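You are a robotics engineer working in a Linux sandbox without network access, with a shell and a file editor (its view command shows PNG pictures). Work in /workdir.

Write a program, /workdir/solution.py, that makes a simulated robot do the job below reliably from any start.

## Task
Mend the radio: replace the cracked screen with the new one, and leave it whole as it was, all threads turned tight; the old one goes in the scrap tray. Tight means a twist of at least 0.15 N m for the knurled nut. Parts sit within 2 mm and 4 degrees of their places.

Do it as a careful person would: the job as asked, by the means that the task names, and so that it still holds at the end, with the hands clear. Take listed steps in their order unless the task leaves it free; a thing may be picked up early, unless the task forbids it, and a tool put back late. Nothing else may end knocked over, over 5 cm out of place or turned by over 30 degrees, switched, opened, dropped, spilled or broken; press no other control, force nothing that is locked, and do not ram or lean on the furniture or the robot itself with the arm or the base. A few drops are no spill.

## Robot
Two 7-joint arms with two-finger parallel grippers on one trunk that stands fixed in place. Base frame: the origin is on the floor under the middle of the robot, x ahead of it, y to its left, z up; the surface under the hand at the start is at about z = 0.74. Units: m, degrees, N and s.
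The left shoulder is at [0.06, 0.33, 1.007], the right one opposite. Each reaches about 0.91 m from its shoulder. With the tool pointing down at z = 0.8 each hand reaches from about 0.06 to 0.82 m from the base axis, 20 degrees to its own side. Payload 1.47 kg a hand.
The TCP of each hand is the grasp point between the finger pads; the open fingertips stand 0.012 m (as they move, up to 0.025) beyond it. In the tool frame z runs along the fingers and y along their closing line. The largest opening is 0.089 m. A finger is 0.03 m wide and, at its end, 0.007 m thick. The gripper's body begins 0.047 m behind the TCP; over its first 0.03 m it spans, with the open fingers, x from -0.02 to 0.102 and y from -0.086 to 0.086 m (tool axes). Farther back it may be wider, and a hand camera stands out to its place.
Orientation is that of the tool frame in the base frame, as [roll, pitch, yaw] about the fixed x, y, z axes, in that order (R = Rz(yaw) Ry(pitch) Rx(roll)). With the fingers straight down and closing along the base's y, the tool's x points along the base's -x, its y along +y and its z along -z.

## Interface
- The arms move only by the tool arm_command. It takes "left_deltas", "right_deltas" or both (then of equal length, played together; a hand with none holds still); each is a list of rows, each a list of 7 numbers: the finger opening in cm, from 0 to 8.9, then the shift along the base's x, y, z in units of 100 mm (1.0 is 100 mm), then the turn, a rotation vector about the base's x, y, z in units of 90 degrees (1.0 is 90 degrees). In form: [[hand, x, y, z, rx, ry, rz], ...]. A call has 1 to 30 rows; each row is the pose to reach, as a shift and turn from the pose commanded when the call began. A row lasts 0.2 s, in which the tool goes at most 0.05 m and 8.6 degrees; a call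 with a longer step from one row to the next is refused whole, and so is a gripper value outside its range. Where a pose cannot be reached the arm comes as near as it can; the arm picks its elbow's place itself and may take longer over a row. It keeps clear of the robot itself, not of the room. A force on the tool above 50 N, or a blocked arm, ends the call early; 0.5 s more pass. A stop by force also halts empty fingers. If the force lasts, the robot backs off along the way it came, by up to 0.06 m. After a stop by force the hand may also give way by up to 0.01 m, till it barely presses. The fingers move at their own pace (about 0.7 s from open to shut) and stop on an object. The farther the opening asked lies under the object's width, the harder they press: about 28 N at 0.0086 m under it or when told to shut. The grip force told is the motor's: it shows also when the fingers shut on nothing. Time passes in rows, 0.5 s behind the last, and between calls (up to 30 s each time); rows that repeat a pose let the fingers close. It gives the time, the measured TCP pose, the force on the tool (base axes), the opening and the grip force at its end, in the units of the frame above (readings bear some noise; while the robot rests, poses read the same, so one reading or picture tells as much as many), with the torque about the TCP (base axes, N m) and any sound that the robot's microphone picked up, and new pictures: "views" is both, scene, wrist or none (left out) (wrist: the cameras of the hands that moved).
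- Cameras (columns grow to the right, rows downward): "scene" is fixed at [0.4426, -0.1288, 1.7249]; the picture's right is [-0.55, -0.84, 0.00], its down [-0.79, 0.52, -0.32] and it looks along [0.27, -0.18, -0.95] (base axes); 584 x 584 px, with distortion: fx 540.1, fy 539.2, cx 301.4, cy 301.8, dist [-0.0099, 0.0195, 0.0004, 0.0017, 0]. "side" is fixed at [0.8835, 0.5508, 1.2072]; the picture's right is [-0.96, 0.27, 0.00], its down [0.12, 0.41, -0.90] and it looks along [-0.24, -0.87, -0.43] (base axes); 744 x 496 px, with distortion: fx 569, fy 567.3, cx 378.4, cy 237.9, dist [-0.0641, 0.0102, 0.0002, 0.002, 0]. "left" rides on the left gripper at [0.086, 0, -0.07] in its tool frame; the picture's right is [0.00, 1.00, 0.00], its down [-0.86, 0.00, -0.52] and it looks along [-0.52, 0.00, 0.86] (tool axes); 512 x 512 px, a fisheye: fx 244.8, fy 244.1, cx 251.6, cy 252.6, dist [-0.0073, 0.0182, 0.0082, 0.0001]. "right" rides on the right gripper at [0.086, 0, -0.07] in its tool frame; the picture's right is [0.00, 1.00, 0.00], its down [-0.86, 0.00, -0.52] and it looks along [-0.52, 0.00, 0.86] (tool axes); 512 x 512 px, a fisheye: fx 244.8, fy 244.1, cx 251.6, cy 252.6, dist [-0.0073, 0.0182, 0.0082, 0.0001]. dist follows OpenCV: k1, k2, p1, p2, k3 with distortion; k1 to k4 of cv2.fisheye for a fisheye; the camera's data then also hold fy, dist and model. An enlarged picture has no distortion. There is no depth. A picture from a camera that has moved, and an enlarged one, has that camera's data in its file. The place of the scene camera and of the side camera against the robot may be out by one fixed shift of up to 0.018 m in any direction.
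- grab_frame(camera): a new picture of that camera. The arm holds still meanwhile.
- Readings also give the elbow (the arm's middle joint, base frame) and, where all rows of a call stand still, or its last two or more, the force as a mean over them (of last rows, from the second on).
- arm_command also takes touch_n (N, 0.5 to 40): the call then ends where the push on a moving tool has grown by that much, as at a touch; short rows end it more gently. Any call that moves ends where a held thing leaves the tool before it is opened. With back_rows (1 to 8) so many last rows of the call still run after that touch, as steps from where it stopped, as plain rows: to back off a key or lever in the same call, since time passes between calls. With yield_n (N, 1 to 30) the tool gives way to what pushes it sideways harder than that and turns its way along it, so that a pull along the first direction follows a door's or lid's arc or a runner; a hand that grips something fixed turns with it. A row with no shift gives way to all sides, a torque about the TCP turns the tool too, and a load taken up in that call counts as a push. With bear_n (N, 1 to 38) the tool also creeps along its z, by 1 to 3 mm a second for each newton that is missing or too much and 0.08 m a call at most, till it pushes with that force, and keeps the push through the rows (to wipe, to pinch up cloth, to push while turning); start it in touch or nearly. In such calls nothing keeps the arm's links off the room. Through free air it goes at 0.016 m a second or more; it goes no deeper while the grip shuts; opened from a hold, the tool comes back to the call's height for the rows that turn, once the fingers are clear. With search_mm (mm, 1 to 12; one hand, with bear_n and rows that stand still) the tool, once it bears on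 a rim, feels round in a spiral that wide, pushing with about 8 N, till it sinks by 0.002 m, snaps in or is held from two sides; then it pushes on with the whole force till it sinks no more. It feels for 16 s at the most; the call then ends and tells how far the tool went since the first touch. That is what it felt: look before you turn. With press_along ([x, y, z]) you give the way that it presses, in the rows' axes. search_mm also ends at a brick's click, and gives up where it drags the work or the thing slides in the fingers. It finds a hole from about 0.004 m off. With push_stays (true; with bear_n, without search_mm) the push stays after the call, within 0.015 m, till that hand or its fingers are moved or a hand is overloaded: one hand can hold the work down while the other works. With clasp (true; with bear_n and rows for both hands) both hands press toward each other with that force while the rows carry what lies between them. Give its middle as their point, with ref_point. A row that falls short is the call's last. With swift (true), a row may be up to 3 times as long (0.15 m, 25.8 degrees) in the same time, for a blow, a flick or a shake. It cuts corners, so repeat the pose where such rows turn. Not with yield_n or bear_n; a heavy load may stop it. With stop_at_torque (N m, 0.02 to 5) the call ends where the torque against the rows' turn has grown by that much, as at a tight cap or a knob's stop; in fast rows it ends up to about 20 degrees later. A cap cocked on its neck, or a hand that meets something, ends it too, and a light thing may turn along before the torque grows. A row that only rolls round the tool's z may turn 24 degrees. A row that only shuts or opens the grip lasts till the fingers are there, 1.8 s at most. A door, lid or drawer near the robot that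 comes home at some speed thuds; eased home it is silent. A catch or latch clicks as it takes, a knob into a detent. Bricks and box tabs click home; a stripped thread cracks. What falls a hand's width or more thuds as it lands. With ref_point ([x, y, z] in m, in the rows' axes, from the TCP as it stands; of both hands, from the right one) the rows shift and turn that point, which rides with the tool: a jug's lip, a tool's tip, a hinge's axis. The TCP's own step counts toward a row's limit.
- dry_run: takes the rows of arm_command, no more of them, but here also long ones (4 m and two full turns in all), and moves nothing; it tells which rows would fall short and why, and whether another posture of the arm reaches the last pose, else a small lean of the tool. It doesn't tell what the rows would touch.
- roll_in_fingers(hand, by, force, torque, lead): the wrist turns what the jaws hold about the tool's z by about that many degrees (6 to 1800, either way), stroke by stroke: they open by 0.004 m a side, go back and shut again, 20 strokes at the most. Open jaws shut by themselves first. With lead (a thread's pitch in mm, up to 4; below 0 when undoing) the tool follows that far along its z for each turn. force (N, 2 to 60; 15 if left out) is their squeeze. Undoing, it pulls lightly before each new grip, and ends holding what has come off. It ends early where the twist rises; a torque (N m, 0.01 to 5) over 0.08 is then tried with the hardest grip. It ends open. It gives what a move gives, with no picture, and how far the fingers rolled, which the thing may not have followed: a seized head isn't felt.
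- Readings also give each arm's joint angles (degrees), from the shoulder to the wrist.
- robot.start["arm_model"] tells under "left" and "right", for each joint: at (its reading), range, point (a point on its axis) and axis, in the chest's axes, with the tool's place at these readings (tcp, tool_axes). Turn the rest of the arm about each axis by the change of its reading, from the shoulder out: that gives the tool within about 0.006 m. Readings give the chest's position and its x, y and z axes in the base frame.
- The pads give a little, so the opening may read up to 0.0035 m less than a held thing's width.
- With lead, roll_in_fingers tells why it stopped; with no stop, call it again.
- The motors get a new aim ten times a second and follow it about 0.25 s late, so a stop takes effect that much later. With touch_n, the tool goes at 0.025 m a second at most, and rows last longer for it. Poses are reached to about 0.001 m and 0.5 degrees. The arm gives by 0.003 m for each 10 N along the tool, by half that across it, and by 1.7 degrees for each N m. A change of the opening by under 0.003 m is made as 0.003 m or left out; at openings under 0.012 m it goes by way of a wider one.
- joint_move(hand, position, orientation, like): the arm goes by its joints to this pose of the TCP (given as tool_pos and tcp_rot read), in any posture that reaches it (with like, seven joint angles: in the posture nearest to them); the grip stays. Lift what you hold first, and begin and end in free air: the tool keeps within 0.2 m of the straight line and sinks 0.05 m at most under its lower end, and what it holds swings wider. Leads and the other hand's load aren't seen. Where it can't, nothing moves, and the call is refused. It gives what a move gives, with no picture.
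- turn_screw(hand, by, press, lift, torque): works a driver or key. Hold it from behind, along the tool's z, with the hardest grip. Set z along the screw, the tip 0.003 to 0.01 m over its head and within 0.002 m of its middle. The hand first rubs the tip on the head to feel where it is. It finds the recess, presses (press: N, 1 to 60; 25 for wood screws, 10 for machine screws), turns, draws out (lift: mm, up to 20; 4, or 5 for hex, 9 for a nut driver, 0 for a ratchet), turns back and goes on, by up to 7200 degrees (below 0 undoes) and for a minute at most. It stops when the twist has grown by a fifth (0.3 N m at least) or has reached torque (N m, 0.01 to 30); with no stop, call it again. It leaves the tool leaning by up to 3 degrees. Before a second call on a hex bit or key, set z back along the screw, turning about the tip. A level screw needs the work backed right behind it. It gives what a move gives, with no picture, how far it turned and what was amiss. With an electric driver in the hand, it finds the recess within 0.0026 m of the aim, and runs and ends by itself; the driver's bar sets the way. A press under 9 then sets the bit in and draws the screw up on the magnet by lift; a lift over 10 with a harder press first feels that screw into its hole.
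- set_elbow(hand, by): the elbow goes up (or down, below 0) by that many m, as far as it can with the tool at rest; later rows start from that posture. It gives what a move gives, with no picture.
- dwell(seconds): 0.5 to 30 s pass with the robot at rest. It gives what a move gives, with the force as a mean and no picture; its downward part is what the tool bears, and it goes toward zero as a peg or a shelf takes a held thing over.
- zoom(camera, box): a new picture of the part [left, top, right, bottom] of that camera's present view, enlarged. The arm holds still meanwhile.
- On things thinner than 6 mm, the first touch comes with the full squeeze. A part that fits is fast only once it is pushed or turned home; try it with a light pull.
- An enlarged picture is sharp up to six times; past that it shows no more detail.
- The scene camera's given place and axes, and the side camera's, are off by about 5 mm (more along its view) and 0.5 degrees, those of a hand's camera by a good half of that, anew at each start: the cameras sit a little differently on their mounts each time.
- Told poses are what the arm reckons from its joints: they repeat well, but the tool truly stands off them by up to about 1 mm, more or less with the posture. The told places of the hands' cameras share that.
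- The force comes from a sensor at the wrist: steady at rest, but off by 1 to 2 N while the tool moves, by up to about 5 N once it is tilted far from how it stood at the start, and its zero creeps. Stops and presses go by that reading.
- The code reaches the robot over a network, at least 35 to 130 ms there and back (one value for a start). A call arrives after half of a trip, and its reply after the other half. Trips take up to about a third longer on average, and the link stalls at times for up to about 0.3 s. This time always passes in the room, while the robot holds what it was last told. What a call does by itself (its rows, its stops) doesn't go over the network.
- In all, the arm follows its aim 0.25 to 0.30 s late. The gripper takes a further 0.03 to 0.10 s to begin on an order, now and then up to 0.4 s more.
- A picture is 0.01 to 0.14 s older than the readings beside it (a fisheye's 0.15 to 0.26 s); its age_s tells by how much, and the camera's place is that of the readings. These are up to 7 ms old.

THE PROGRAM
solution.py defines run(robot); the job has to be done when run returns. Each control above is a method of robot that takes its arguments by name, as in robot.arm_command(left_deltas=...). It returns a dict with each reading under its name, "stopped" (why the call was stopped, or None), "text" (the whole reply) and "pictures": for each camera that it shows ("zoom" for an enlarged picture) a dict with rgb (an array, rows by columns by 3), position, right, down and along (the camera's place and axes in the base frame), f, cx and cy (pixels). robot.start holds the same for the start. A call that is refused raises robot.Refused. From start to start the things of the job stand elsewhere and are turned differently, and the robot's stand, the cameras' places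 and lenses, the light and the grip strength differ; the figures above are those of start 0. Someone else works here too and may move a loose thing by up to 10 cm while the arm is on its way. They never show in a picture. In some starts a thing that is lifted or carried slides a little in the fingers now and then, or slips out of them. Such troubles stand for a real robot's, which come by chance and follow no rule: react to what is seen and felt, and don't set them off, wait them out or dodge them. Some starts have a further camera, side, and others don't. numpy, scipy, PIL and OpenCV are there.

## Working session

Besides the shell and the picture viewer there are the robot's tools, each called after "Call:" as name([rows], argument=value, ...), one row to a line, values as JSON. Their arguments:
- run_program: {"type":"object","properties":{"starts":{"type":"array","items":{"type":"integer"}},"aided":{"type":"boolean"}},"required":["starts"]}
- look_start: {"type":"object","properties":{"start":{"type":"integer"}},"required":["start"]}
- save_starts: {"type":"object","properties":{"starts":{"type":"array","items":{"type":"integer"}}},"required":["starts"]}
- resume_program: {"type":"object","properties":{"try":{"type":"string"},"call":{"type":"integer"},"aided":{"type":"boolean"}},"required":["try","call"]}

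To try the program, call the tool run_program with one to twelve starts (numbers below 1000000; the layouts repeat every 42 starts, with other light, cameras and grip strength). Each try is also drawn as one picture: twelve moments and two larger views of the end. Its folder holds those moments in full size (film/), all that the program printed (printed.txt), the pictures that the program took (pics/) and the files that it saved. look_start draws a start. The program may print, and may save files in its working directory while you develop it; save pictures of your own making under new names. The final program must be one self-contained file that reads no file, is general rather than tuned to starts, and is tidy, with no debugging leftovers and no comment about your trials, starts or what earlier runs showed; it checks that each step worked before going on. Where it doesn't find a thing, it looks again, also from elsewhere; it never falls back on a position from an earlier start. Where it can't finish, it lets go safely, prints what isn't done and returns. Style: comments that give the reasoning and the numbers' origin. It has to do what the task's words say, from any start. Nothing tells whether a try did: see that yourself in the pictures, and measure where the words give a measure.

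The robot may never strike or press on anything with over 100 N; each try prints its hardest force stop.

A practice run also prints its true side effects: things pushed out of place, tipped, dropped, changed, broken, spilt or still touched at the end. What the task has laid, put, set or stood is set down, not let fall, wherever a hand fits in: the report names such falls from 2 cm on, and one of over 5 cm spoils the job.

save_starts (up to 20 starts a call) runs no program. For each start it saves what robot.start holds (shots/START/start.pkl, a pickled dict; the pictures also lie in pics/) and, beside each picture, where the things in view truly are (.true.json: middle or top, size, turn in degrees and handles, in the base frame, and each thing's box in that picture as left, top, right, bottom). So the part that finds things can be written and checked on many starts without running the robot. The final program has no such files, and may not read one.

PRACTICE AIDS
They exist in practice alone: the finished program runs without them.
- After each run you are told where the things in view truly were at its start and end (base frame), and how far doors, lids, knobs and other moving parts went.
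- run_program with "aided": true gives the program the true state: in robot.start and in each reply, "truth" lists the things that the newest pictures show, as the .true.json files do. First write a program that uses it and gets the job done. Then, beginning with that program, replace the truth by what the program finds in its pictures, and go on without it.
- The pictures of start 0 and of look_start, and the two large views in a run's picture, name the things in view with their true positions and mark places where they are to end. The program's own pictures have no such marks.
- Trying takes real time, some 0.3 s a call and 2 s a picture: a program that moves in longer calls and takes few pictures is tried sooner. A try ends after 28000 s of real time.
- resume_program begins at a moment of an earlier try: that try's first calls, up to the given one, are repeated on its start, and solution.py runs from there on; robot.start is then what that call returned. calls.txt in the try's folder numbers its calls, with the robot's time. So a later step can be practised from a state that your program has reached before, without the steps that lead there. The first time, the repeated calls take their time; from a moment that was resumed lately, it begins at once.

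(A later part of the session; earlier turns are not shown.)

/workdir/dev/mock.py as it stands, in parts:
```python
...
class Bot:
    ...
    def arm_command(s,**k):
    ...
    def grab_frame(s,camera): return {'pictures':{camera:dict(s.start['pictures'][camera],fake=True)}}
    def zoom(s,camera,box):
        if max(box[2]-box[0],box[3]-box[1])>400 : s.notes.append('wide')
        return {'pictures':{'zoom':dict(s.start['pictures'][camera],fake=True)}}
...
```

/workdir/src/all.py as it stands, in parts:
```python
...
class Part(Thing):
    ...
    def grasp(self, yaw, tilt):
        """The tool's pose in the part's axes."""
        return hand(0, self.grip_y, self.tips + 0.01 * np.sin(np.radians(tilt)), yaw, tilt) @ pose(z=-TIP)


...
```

```bash
cd /workdir && mkdir -p old && cp -r src old/src_020 && cat > src/a_vision.py <<'E'
"""Mends the radio: takes it apart, scraps the cracked screen, fits the new one and screws it together again.

The order is that of the instruction sheet on the table, backward and then forward: two knurled nuts, face plate,
screen frame, screen. Things are found by their colour in wide pictures and then measured by fitting their edges in
enlarged pictures of the hand's camera. A part and its seat are measured by the same camera from the same place, so
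that most errors of the arm and of the camera cancel. The right hand does the work; the left one only carries what
lies beyond the right one's reach.

Lengths are in metres and angles in degrees, unless a comment says otherwise.
"""
from functools import partial
from itertools import product

import cv2
import numpy as np
from numpy.linalg import inv, norm
from scipy.optimize import least_squares
from scipy.spatial.transform import Rotation

MM = 0.001
TABLE = 0.74  # the table's height, from the robot's description
UP = np.array([0.0, 0.0, 1.0])
STILL = np.zeros(3)


# ---------------------------------------------------------------- poses (4 x 4 matrices)

def pose(x=0.0, y=0.0, z=0.0, yaw=0.0, pitch=0.0, roll=0.0):
    T = np.eye(4)
    T[:3, :3] = Rotation.from_euler('xyz', [roll, pitch, yaw], degrees=True).as_matrix()
    T[:3, 3] = x, y, z
    return T


def nudge(v):
    """The pose of a shift (m) and a rotation vector (rad)."""
    T = np.eye(4)
    T[:3, :3] = Rotation.from_rotvec(v[3:]).as_matrix()
    T[:3, 3] = v[:3]
    return T


def apply(T, points):
    return np.asarray(points) @ T[:3, :3].T + T[:3, 3]


def moved(T, shift, turn=STILL):
    """T shifted, and turned about its own origin by a rotation vector, both in base axes."""
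    T = T.copy()
    T[:3, 3] += shift
    T[:3, :3] = Rotation.from_rotvec(turn, degrees=True).as_matrix() @ T[:3, :3]
    return T


def yaw_of(T):
    return np.degrees(np.arctan2(T[1, 0], T[0, 0]))


def level(T, z):
    """T laid level at the height z."""
    return pose(*T[:2, 3], z, yaw_of(T))


def wrap(degrees):
    return (degrees + 180) % 360 - 180


def rotvec(A, B):
    """The turn from pose A to pose B, in base axes."""
    return Rotation.from_matrix(B[:3, :3] @ A[:3, :3].T).as_rotvec(degrees=True)


def distance(A, B):
    return norm(A[:3, 3] - B[:3, 3])


def angle(A, B):
    return norm(rotvec(A, B))


def lean(A, B):
    """The angle between the z axes of two poses."""
    return np.degrees(np.arccos(min(A[:3, 2] @ B[:3, 2], 1)))


# ---------------------------------------------------------------- what the things look like

# The paints, as log(R / G), log(B / G) and log(G) less those of the teal mat in the same picture: the light and the
# camera's colour cast drop out of that difference. 'board' is the green circuit board.
COLOURS = {'mat': (0, 0, 0), 'pale': (0.33, -0.04, 0.1), 'dark': (0.36, 0.03, -1.1), 'blue': (-0.1, 0.7, -0.5),
           'brass': (0.58, -0.75, -0.1), 'red': (1.5, 0, -1.05), 'board': (-0.3, -0.5, -0.4)}

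# Mixes of R, G and B that are higher on each paint than on whatever lies next to it.
WHITE, BLACK = np.array([1.0, 0, 0]), np.array([0, -0.5, -0.5])
BLUE, BRASS, RED = np.array([0, -1.0, 1]), np.array([1.0, 0, -1]), np.array([1.0, -1, 0])


class Loop:
    """An edge of a thing: a level rounded rectangle (all in mm) with the paint `mix` inside, or outside of a hole.

    `others` are (inset, height) of further edges of the same wall; the one that stands out most makes the outline.
    Of a `bare` loop only the side that faces away from the camera is used, as the near side shows too little."""

    def __init__(self, size, radius, z, mix, at=(0, 0), others=(), bare=False, hole=False):
        half = np.array(size) / 2 - radius
        points, normals = [], []
        for quarter, signs in enumerate([(1, 1), (-1, 1), (-1, -1), (1, -1)]):
            centre = at + half * signs
            count = int(radius * np.pi / 2)  # a point for each mm of a corner, and for each 1.5 mm of a side
            for turn in (quarter + (np.arange(count) + 0.5) / max(count, 1)) * np.pi / 2:
                normals.append(np.array([np.cos(turn), np.sin(turn)]))
                points.append(centre + radius * normals[-1])
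            normal = np.round([np.cos((quarter + 1) * np.pi / 2), np.sin((quarter + 1) * np.pi / 2)])
            along, length = np.array([-normal[1], normal[0]]), 2 * half[quarter % 2]
            for s in np.linspace(1, length - 1, int(length / 1.5)):
                normals.append(normal)
                points.append(centre + radius * normal + s * along)
        self.points = np.c_[points, np.full(len(points), z)] * MM
        self.normals = np.c_[normals, np.zeros(len(points))]
        self.levels = np.array([self.points] + [self.points - self.normals * inset * MM + UP * (height - z) * MM
                                                for inset, height in others])
        self.mix, self.bare, self.hole = -mix if hole else mix, bare, hole

    def outline(self, eye):
        """The points that stand out against the background as seen from `eye`, and which of them are of use."""
        ray, sign = self.levels - eye, -1 if self.hole else 1
        outermost = (sign * (ray * self.normals).sum(-1) / abs(ray[..., 2])).argmax(0)
        facing = sign * (ray[0] * self.normals).sum(-1) < 0
        return self.levels[outermost, np.arange(len(outermost))], ~(facing & self.bare)


def ring(diameter, z, mix, **more):
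    return Loop((diameter, diameter), diameter / 2, z, mix, **more)


class Shape:
    """A thing's looks, with the origin in the middle of its underside.

    It looks the same after a turn by `period` (0: round). Its first `area` loops bound the face that has its colour.
    `posts` are loops that are not looked for, but that stand in the fingers' way."""

    def __init__(self, size, colour, period, area, loops, posts=()):
        self.size, self.colour, self.period = np.array(size) * MM, colour, period
        self.area, self.loops = loops[:area], loops
        self.tops = np.concatenate([loop.points for loop in (*loops, *posts)])
        self.top = loops[0].points[0, 2]
        self.radius = np.hypot(*self.size[:2]) / 2
        self.large = self.radius > 0.05

    def nearest(self, T, reference):
        """Of the poses that look the same as T, the one turned least from the reference."""
        turn = wrap(yaw_of(reference) - yaw_of(T))
        return T @ pose(yaw=round(turn / self.period) * self.period if self.period else turn)


# All sizes are measured on the things themselves. The radio's x runs from its left to its right stick, its y from
# the screen to the handle.
PLATE = Shape((170, 150, 34), 'pale', 360, 4, [
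    Loop((170, 150), 12, 16, WHITE, others=[(0, 0)]),
    Loop((45, 45), 0, 16, WHITE, at=(-46, 14), bare=True, hole=True),  # the windows for the sticks and the screen
    Loop((45, 45), 0, 16, WHITE, at=(46, 14), bare=True, hole=True),
    Loop((61, 41), 0, 16, WHITE, at=(0, -46), bare=True, hole=True)],
    posts=[Loop((14, 22), 0, 34, WHITE, at=(0, 4))])  # the lug to lift it by
BODY = Shape((170, 150, 66), 'dark', 360, 1, [
    Loop((170, 150), 12, 26, BLACK, bare=True),
    ring(38.2, 43.5, WHITE, at=(-46, 14)), ring(34, 43.5, WHITE, at=(-46, 14), hole=True),  # rings round the sticks
    ring(38.2, 43.5, WHITE, at=(46, 14)), ring(34, 43.5, WHITE, at=(46, 14), hole=True)],
    posts=[ring(10, 66, WHITE, at=(-46, 14)), ring(10, 66, WHITE, at=(46, 14)),  # sticks, studs and handle
           ring(6, 52, BRASS, at=(-64, -50)), ring(6, 52, BRASS, at=(64, -50)),
           Loop((90, 40), 10, 18, WHITE, at=(0, 95))])
FRAME = Shape((65, 45, 17.5), 'blue', 180, 2, [
    Loop((65, 45), 2, 12, BLUE, others=[(0, 0), (2.5, 17.5)]),
    Loop((47, 27), 0, 17.5, BLUE, others=[(0, 15)], hole=True)])
SCREEN = Shape((52, 32, 19), 'pale', 180, 1, [Loop((45.9, 25.9), 0, 19, WHITE)],  # the window in its dark bezel
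               posts=[Loop((52, 32), 0, 19, BLACK)])
NUT = Shape((24.5, 24.5, 14), 'brass', 0, 1, [
    ring(23.6, 14, BRASS, others=[(-0.33, 13.4)], bare=True), ring(6.6, 14, BRASS, hole=True)])
TRAY = Shape((130, 100, 25), 'red', 180, 1, [Loop((130, 100), 8, 25, RED, others=[(0, 0)])])


# ---------------------------------------------------------------- pictures

def grid(centre, half, z, step):
    xs, ys = (c + np.arange(-round(h / step), round(h / step) + 1) * step for c, h in zip(centre, half))
    return np.stack(np.meshgrid(xs, ys, [z], indexing='ij'), -1)[:, :, 0]


class View:
    """A picture with its camera. Boxes in `blockers` (pose, low corner, high corner) hide what lies behind them."""

    def __init__(self, picture, camera=None, mat=None, blockers=()):
        self.picture, self.blockers = picture, blockers
        self.rgb = cv2.GaussianBlur(picture['rgb'].astype(np.float32), (0, 0), 0.7)  # against the grain
        told = np.array([picture[key] for key in ('right', 'down', 'along', 'position')]).T
        self.camera = np.r_[told, [[0, 0, 0, 1]]] if camera is None else camera
        self.mat = self.mat_tone() if mat is None else mat

    def mat_tone(self):
        """The mat's tone: it covers most of the table ahead of the robot, and has far less red than green."""
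        points = grid((0.55, -0.05), (0.25, 0.45), TABLE, 5 * MM)
        tones = self.tones(points)[self.shows(points)]
        teal = tones[(tones[:, 0] < -0.2) & (abs(tones[:, 1]) < 0.25)]
        return np.median(teal if len(teal) > 100 else tones, axis=0)

    def project(self, points):
        """Pixels of points in the base frame, by OpenCV's lens models."""
        camera, picture = self.camera, self.picture
        x, y, z = np.moveaxis((points - camera[:3, 3]) @ camera[:3, :3], -1, 0)
        k = picture.get('dist')
        if picture.get('model') == 'fisheye':
            r = np.maximum(np.hypot(x, y), 1e-9)
            t = np.arctan2(r, z)
            scale = t * np.polyval([k[3], k[2], k[1], k[0], 1], t * t) / r
            a, b = x * scale, y * scale
        else:
            a, b = x / np.maximum(z, 1e-6), y / np.maximum(z, 1e-6)
            if k is not None:
                r2 = np.minimum(a * a + b * b, 2)  # the polynomial would fold far points back into the picture
                scale = np.polyval([k[4], k[1], k[0], 1], r2)
                a, b = (a * scale + 2 * k[2] * a * b + k[3] * (r2 + 2 * a * a),
                        b * scale + 2 * k[3] * a * b + k[2] * (r2 + 2 * b * b))
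        return np.stack([picture['cx'] + picture['f'] * a, picture['cy'] + picture.get('fy', picture['f']) * b], -1)

    def shows(self, points):
        """Which points lie in the picture and behind no blocker."""
        pixels = self.project(points)
        seen = ((pixels > 2) & (pixels < np.array(self.rgb.shape[1::-1]) - 3)).all(-1)
        seen &= (points - self.camera[:3, 3]) @ self.camera[:3, 2] > 0
        for T, low, high in self.blockers:
            eye = apply(inv(T), self.camera[:3, 3])
            ray = apply(inv(T), points) - eye + 1e-12
            a, b = (low - eye) / ray, (high - eye) / ray
            enter, leave = np.minimum(a, b).max(-1), np.maximum(a, b).min(-1)
            seen &= ~((enter < leave) & (leave > 0) & (enter < 1))
        return seen

    def sample(self, pixels):
        pixels = pixels.astype(np.float32)
        return cv2.remap(self.rgb, pixels[..., 0], pixels[..., 1], cv2.INTER_LINEAR)

    def tones(self, points):
        """log(R / G), log(B / G) and log(G) at a grid of points."""
        logs = np.log(self.sample(self.project(points)) + 4)  # the 4 keeps the grain of black places small
        return np.stack([logs[..., 0] - logs[..., 1], logs[..., 2] - logs[..., 1], logs[..., 1]], -1)

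    def colours(self, points):
        """The name of the colour at a grid of points, or '' where unseen. Brightness counts less, for the shadows."""
        tones = (self.tones(points) - self.mat)[..., None, :]
        nearest = (((tones - list(COLOURS.values())) * [1, 1, 0.3]) ** 2).sum(-1).argmin(-1)
        return np.where(self.shows(points), np.array(list(COLOURS))[nearest], '')


def candidates(view, shape, z, centre, half, count):
    """Rough poses (score, pose), best first: where the shape's colour fills its face and not a 4 mm band round it."""
    step = 2 * MM if shape.large or max(half) > 0.2 else MM
    points = grid(centre, np.array(half) + shape.radius, z + shape.top, step)
    colours = view.colours(points)
    found = ((colours == shape.colour) + 0.4 * (colours == '')).astype(np.float32)  # unseen: neither for nor against
    n, band = int((shape.radius + 8 * MM) / step), np.ones((2 * round(4 * MM / step) + 1,) * 2, np.uint8)
    best, best_yaw = np.full(found.shape, -1.0), np.zeros(found.shape)
    for yaw in np.arange(0, shape.period or 1, 3 if shape.large else 6):
        inside, holes = np.zeros((2, 2 * n + 1, 2 * n + 1), np.uint8)
        for loop in shape.area:
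            corners = np.round((apply(pose(yaw=yaw), loop.points)[:, 1::-1] / step + n) * 16).astype(np.int32)
            cv2.fillPoly(holes if loop.hole else inside, [corners], 1, shift=4)
        rim = cv2.dilate(inside, band) - inside + holes
        inside -= holes
        score = cv2.filter2D(found, -1, inside / inside.sum() - rim / rim.sum(), borderType=cv2.BORDER_CONSTANT)
        best_yaw[score > best] = yaw
        best = np.maximum(best, score)
    result = []
    for _ in range(count):
        i, j = np.unravel_index(best.argmax(), best.shape)
        result.append((best[i, j], pose(*points[i, j, :2], z, best_yaw[i, j])))
        best[norm(points - points[i, j], axis=-1) < shape.radius] = -1
    return result


def match_edges(view, shape, T, span):
    """Looks across each visible edge point, `span` either way, for the strongest step of its paint.

    Returns the points in the thing's axes, their normals and found places in the picture, each step's contrast,
    and its distance from where it was expected."""
    eye = apply(inv(T), view.camera[:3, 3])
    points, normals, mixes = [], [], []
    for loop in shape.loops:
        outline, keep = loop.outline(eye)
        keep &= view.shows(apply(T, outline))
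        points.append(outline[keep])
        normals.append(loop.normals[keep])
        mixes.append(np.tile(loop.mix, (keep.sum(), 1)))
    points, normals, mixes = map(np.concatenate, (points, normals, mixes))
    if len(points) < 25:  # under half a nut's outline: too little to tell anything from
        return np.zeros((0, 3)), np.zeros((0, 2)), np.zeros((0, 2)), np.zeros(0), np.zeros(0)
    pixels = view.project(apply(T, points))
    outward = view.project(apply(T, points + normals * MM)) - pixels
    along = view.project(apply(T, points + np.cross(UP, normals) * MM)) - pixels
    across = along[:, ::-1] * [1, -1] / norm(along, axis=1, keepdims=True)
    scale = (across * outward).sum(1)
    across, scale = across * np.sign(scale)[:, None], abs(scale) / MM + 1e-9
    reach = np.clip(span * np.median(scale), 2, 100)

    # A profile in half pixels, averaged along the edge; the step is taken over 2 pixels, which covers the blur.
    steps = np.arange(-np.ceil(reach) - 2, np.ceil(reach) + 2.1, 0.5)
    lines = pixels[:, None] + across[:, None] * steps[:, None]
    rgb = sum(view.sample(lines + along[:, None] * s) for s in (-0.4, 0, 0.4)) / 3
    profile = (rgb * mixes[:, None]).sum(-1)
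    fall = (profile[:, :-4] - profile[:, 4:]) / (rgb.mean((1, 2))[:, None] + 10)

    # Nearer steps are preferred, and a parabola through the peak places it between the samples.
    steps, rows = steps[2:-2], np.arange(len(points))
    peak = (fall * np.exp(-0.5 * (steps / reach) ** 2))[:, 1:-1].argmax(1) + 1
    before, top, after = (fall[rows, peak + d] for d in (-1, 0, 1))
    offset = steps[peak] + 0.5 * np.clip(0.5 * (after - before) / np.maximum(2 * top - before - after, 1e-6), -1, 1)
    return points, across, pixels + across * offset[:, None], top, offset / scale


CONTRAST = 0.08  # the least step that counts as an edge, as a share of the brightness: well above the grain
SURE, LIKELY = 0.8, 0.6  # shares of the edges found: shadows and things in front cost a true fit up to a quarter

# How freely a fit may shift (mm) and turn (degrees) a thing along its own axes. Even a thing that lies on the table
# gets some play in height, since the tool stands off its told pose by up to 1 mm.
UNTILTED, ASKEW = (20, 20, 4, 0, 0, 10), (20, 20, 10, 10, 10, 10)
UNITS = np.array([MM] * 3 + [np.pi / 180] * 3)
NEAR, WIDE = (4, 2, 1, 0.6), (8, 4, 2, 1, 0.6)  # mm, ever narrower searches for the edges


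def fit(view, shape, T, play=UNTILTED, spans=NEAR):
    """Moves the shape onto the edges in the view. Returns the share of its edges that were found, and its pose."""
    play = np.array(play) * UNITS * [1, 1, 1, 1, 1, shape.period > 0]
    x = np.zeros(6)
    for span in spans:
        points, across, found, contrast, _ = match_edges(view, shape, T @ nudge(x * play), span * MM)

        def misfit(x):
            return ((view.project(apply(T @ nudge(x * play), points)) - found) * across).sum(1)

        slope = np.stack([(misfit(x + 1e-3 * e) - misfit(x)) / 1e-3 for e in np.eye(6)], 1)
        for tolerance in (4 * span, 2 * span, span, span):  # pixels; matches that stay far off lose their weight
            error = misfit(x)
            weight = (contrast > CONTRAST) / (1 + (error / tolerance) ** 2) ** 2 / 4
            x -= np.linalg.solve(slope.T * weight @ slope + np.eye(6), slope.T * weight @ error + x)
    *_, contrast, offset = match_edges(view, shape, T @ nudge(x * play), MM)
    found = (contrast > CONTRAST) & (abs(offset) < 0.6 * MM)
    return found.mean() if len(found) else 0.0, T @ nudge(x * play)


def best_of(fits):
    return max(fits, key=lambda found: found[0], default=(0.0, None))


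def fit_askew(view, shape, T, doubt):
    """A fit that may tilt the shape. A tilt under `doubt` is taken for noise unless it fits clearly better."""
    plain = fit(view, shape, T, UNTILTED, WIDE)
    tilted = best_of(fit(view, shape, start, ASKEW, WIDE) for start in (T, plain[1]))
    return tilted if tilted[0] > plain[0] + (0.1 if lean(T, tilted[1]) < doubt else -0.02) else plain


def cracked(view, T):
    """Whether the screen at T is the cracked one: blue-black blots cover a third of its green-grey window.

    They are some 0.25 higher in log(B / G), which a shadow hardly changes."""
    points = apply(T, grid((0, 0), (20 * MM, 10 * MM), SCREEN.top, MM))
    blue = view.tones(points)[..., 1]
    return np.percentile(blue, 90) - np.percentile(blue, 30) > 0.11


def camera_seat(sightings, z):
    """How the camera truly sits on the hand, from (told camera, seen pose) of one level thing at the height z.

    The thing must come out at the same place however the hand is rolled. Returns the camera's correction in its own
    axes, and the worst misfit in units of what a sighting is good for (0.25 mm, 0.12 degrees)."""
    play = np.array([3, 3, 3, 0.4, 0.4, 0.4]) * UNITS  # the mount's tolerance, from the robot's description
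    first = sightings[0][1]

    def misfit(x):
        true = pose(first[0, 3] + x[6] * MM, first[1, 3] + x[7] * MM, z, yaw_of(first) + x[8])
        seen = [camera @ nudge(x[:6] * play) @ inv(camera) @ T for camera, T in sightings]
        errors = [np.r_[(T - true)[:3, 3] / (0.25 * MM), rotvec(true, T) / 0.12] for T in seen]
        return np.concatenate([x[:6], *errors])

    result = least_squares(misfit, np.zeros(9))
    return nudge(result.x[:6] * play), abs(result.fun).max()
E
cat > src/b_arm.py <<'E'


# ---------------------------------------------------------------- one arm

class Trouble(Exception):
    """A step went wrong; a fresh look and another try may mend it."""


# From the robot's description: the camera in the tool's axes, and how far the fingertips stand beyond the TCP at
# the openings used here.
CAMERA = pose(0.086, 0, -0.07, 90, 0, -31.2)
TIP = 0.024
CLEAR = TABLE + BODY.size[2] + 0.01  # fingertips and parts travel 1 cm over the sticks, the highest things about
HIGH = 0.97  # the TCP's height for wide pictures and for swinging the elbow round


def hand(x, y, z, yaw, tilt=0.0):
    """The tool pointing down, camera toward `yaw`, with the fingertips swung that way by `tilt`."""
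    return pose(x, y, z, yaw, -tilt, 180)


class Arm:
    """An arm with its camera. `aim` is the commanded pose; a held `part` lies at `held` in the tool's axes."""

    def __init__(self, robot, readings, side):
        self.robot, self.readings, self.side = robot, readings, side
        self.sense = 1 if side == 'left' else -1  # the arms are mirror images
        self.shoulder = pose(0.06, 0.33 * self.sense, 1.007)
        self.aim, self.opening = self.tool, min(self.read('grip_width'), 0.089)
        self.part = self.held = self.width = self.idle_force = self.idle_twist = None
        self.mount = np.eye(4)
        self.first_view = View(robot.start['pictures'][side], self.camera, blockers=self.blockers())

    def read(self, name):
        return self.readings[f'{self.side}_{name}']

    @property
    def tool(self):
        return pose(*self.read('tool_pos'), *self.read('tcp_rot')[::-1])

    @property
    def camera(self):
        return self.tool @ CAMERA @ self.mount

    @property
    def wrist(self):
        """The last joint, which goes to 175 degrees either way. At 0 the camera points away from the shoulder."""
        return self.read('joint angles')[6]

    # ------------------------------------------------------------ where it can go

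    def outward(self, T):
        """The direction from the shoulder to T."""
        x, y = (T - self.shoulder)[:2, 3]
        return np.degrees(np.arctan2(y, x))

    def reaches(self, T):
        """Whether the tool gets to T with the elbow and the last joint short of their ends, and not across the chest.

        By the arm's model the wrist's middle lies 0.247 m behind the TCP and 0.076 m off the tool's axis, and at
        most 0.65 m from the shoulder."""
        arm = self.shoulder[:3, 3] - apply(T, [0, 0, -0.247])
        axial = arm @ T[:3, 2]
        stretch = np.hypot(axial, np.sqrt(max(arm @ arm - axial ** 2, 0)) - 0.076)
        return stretch < 0.635 and abs(wrap(yaw_of(T) - self.outward(T))) < 150 and self.sense * T[1, 3] > -0.25

    def above(self, T, held=None):
        """T, raised if need be till the fingertips (4 mm lower when tilted) and the held part pass over the radio."""
        held = self.held if held is None else held
        lowest = T[2, 3] - TIP - 4 * MM
        if held is not None:
            lowest = min(lowest, (T @ held)[2, 3])
        return moved(T, UP * max(CLEAR - lowest, 0))

    def serves(self, grasp, T):
        """Whether it can pick up or set down a part at T with this grasp."""
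        return self.reaches(T @ grasp) and self.reaches(self.above(T @ grasp, inv(grasp)))

    def vantage(self, T):
        """A pose that looks toward T from high up and short of the instruction sheet, which leans behind the things."""
        away, outward = norm((T - self.shoulder)[:2, 3]), self.outward(T)
        out = min(away, 0.55)
        x, y, _ = apply(self.shoulder @ pose(yaw=outward), [out, 0, 0])
        return hand(x, y, HIGH, outward, np.degrees(np.arctan2(away - out, HIGH - TABLE)))

    def viewpoint(self, shape, T):
        """A near pose that shows the shape whole and clear of the fingers, tilted only as the reach asks, or None."""
        back, height = (0.015, 0.14) if shape.large else (0.04, 0.09)
        for tilt in range(0, 61, 5):
            P = hand(*T[:2, 3], T[2, 3] + shape.top, self.outward(T), tilt) @ pose(-back, 0, -height)
            P = P @ pose(z=(P - self.above(P))[2, 3] / np.cos(np.radians(tilt)))
            if self.reaches(P):
                return P
        return None

    # ------------------------------------------------------------ moving

    def note(self, reply):
        """Takes in a reply. The pads give by 3.5 mm at most, so fingers that are shut further hold nothing."""
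        self.readings.update(reply)
        stopped = reply['stopped'] or ''
        if self.part and ('left the tool' in stopped or self.read('grip_width') < self.width - 4 * MM):
            part, self.part = self.part, None
            part.pose, part.lost, self.held, self.aim = self.tool @ self.held, True, None, self.tool
            raise Trouble(f'the {part.name} slipped out of the fingers')
        return stopped

    def send(self, steps, **options):
        """Plays (shift, turn) steps from the commanded pose and keeps track of it. Returns why it stopped early."""
        rows = [np.r_[100 * self.opening, 10 * shift, turn / 90].tolist() for shift, turn in steps]
        stopped = self.note(self.robot.arm_command(**{f'{self.side}_deltas': rows}, **options))
        shift, turn = steps[-1]
        if "row's line" in stopped and shift.any():  # after a touch the aim stays on the line, as far as the tool got
            self.aim = moved(self.aim, shift * ((self.tool - self.aim)[:3, 3] @ shift) / (shift @ shift))
        elif stopped or 'bear_n' in options:
            self.aim = self.tool
        else:
            self.aim = moved(self.aim, shift, turn)
        return stopped

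    def move(self, T, step=0.04, rest=0, spin=0.0, **options):
        """Goes straight to T, turning by `spin` about the vertical on the way, and rests there for some rows.

        A row may turn by 8.6 degrees, and 22 rows of 8 keep a call's rotation vectors under half a turn."""
        start = self.aim
        shift, turn = (T - start)[:3, 3], rotvec(start, moved(T, STILL, -spin * UP))
        count = int(max(norm(shift) / step, (abs(spin) + norm(turn)) / 8)) + 1
        shares = np.r_[np.arange(1, count + 1) / count, np.ones(rest)]
        path = [moved(moved(start, shift * s, turn * s), STILL, spin * s * UP) for s in shares]
        for first in range(0, len(path), 22):
            steps = [((P - self.aim)[:3, 3], rotvec(self.aim, P)) for P in path[first:first + 22]]
            stopped = self.send(steps, **options)
            if stopped:
                return stopped
        return ''

    def rise(self, height, **options):
        return self.move(moved(self.aim, UP * height), **options)

    def travel(self, T):
        """Goes to T, spinning whichever way round the last joint allows. Returns whether it got there."""
        spin = wrap(yaw_of(T) - yaw_of(self.aim))
        wrist = self.wrist + self.sense * (spin - self.outward(T) + self.outward(self.aim))
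        if abs(wrist) > 180:
            spin -= self.sense * np.sign(wrist) * 360
        if self.move(T, step=0.025 if self.part else 0.04, rest=3, spin=spin):
            raise Trouble(f'the {self.side} arm met something on its way')
        # Poses are reached to about 1 mm and 0.5 degrees. Such a miss is mostly scatter, so only a third of it is
        # taken into the aim; a larger one means that the arm fell short.
        there = distance(T, self.tool) < 2 * MM and angle(T, self.tool) < 1.5
        self.aim = moved(T, 0.3 * (self.tool - T)[:3, 3], 0.3 * rotvec(T, self.tool)) if there else self.tool
        return there

    def twisted(self):
        """Near the shoulder the upper arm stands upright, and the arm may leave there with its elbow swung aside."""
        _, leaning, rolled, *_ = self.read('joint angles')
        return abs(leaning) > 30 and abs(rolled) > 80

    def untwist(self):
        """Brings the elbow back on top by a move of the joints, high over the table since the tool may sag in it."""
        position = [0.5, 0.3 * self.sense, HIGH]
        self.travel(hand(*position, 0))
        self.note(self.robot.joint_move(hand=self.side, position=position, orientation=[180, 0, 0],
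                                        like=[0, 0, 0, 115, 0, 65, 0]))
        self.aim = self.tool

    def go(self, T):
        """Gets clear of the things on the table, travels to T and settles there."""
        clear = self.above(self.aim)
        if clear[2, 3] > self.aim[2, 3] + 3 * MM:
            self.move(clear, step=0.015)
        far = distance(self.aim, T) > 0.05 and T[2, 3] <= HIGH
        if (self.travel(T) or self.travel(T)) and not (far and self.twisted()):
            return
        self.untwist()
        if not (self.travel(T) or self.travel(T)):
            raise Trouble(f'the {self.side} arm did not get where it was sent')

    def lower(self, T, force, step):
        """Goes down to T. Returns False if it meets something: twice at one height, as the moving sensor is noisy."""
        height = np.inf
        while self.move(T, step=step, touch_n=force):
            if self.tool[2, 3] > height - 1.5 * MM:
                return False
            height = self.tool[2, 3]
        return True

    def feel_down(self, T, start, force):
        """Lowers a held part briskly till `start` over T, then gently till it touches or is 8 mm under T."""
        if self.lower(moved(T, start * UP), 4, 5 * MM):
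            self.lower(moved(T, -8 * MM * UP), force, 2 * MM)

    def roll(self, degrees, per_row=23.9, **options):
        """Turns about the tool's axis, anticlockwise as seen from above; such a row may turn by 24 degrees."""
        count, axis = int(abs(degrees) / per_row) + 1, -self.aim[:3, 2]
        return self.send([(STILL, axis * degrees * (i + 1) / count) for i in range(count)], **options)

    def wind(self, wrist):
        """Rolls till the last joint is at about this angle; the other joints take on some 8 % of a roll."""
        self.roll(self.sense * (wrist - self.wrist) / 0.92)

    # ------------------------------------------------------------ the fingers

    def set_fingers(self, opening):
        self.opening = opening
        self.send([(STILL, STILL)])

    def open_for(self, width):
        """Has the fingers open, with the next move, to 8.5 mm on each side of something that wide."""
        self.width, self.opening = width, width + 17 * MM

    def open(self):
        self.set_fingers(self.width + 17 * MM)

    def shut_on(self, part):
        """Shuts the fingers, noting the sensor's zero first, since it creeps."""
        self.idle_force, self.idle_twist = self.read('ft_force')[2], self.read('moment')[2]
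        self.set_fingers(0.0)
        if abs(self.read('grip_width') - self.width) > 3.5 * MM:
            self.open()
            raise Trouble(f'the fingers did not shut on the {part.name}')

    def hold(self, part):
        """Lifts the part that the fingers are shut on, slowly, so that it comes off its studs or out of its well."""
        self.part, self.held, part.fitted = part, inv(self.tool) @ part.pose, False
        self.move(self.above(self.aim), step=8 * MM)

    def let_go(self):
        part, self.part = self.part, None
        part.pose, self.held = self.tool @ self.held, None
        self.open()

    def tug(self):
        """Pulls on a nut, by 3 mm and by 3 more. Returns whether it is fast: a free one weighs under 0.5 N."""
        start = self.aim
        for _ in range(2):
            self.rise(3 * MM, rest=2)
            if self.read('ft_force')[2] < self.idle_force - 1.7:
                self.move(start)
                return True
        return False

    # ------------------------------------------------------------ the camera

    def blockers(self):
        """Boxes round the gripper's body, and round each finger's pad and linkage."""
        tool, gap = self.tool, self.read('grip_width') / 2 - MM
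        boxes = [(tool, np.array([-0.04, -0.086, -0.15]), np.array([0.04, 0.086, -0.047]))]
        for T in (tool, tool @ pose(yaw=180)):
            boxes += [(T, np.array([-0.017, gap, -0.03]), np.array([0.017, gap + 0.015, 0.026])),
                      (T, np.array([-0.02, gap, -0.07]), np.array([0.02, gap + 0.041, -0.008]))]
        return boxes

    def view(self, shape=None, T=None, margin=15 * MM, past_part=True):
        """A picture from the hand's camera, enlarged round the shape at T if one is given."""
        blockers, first = self.blockers(), self.first_view
        if self.part and past_part:
            size = self.part.shape.size * [0.5, 0.5, 1] + 2 * MM
            blockers.append((self.tool @ self.held, size * [-1, -1, 0], size))
        if shape is None:
            picture = self.robot.grab_frame(camera=self.side)['pictures'][self.side]
        else:
            # The box keeps off the fisheye's rim, and is at least a sixth of its 512 pixels: more is no sharper.
            rim = np.concatenate([loop.levels + loop.normals * margin for loop in shape.loops], None).reshape(-1, 3)
            pixels = np.clip(View(first.picture, self.camera, first.mat).project(apply(T, rim)), 50, 462)
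            middle, half = (pixels.max(0) + pixels.min(0)) / 2, max(np.ptp(pixels, axis=0).max() / 2, 43)
            box = np.clip(np.r_[middle - half, middle + half], 0, 512).astype(int).tolist()
            picture = self.robot.zoom(camera=self.side, box=box)['pictures']['zoom']
        return View(picture, self.camera, first.mat, blockers)
E
```

```text
(no output)
```

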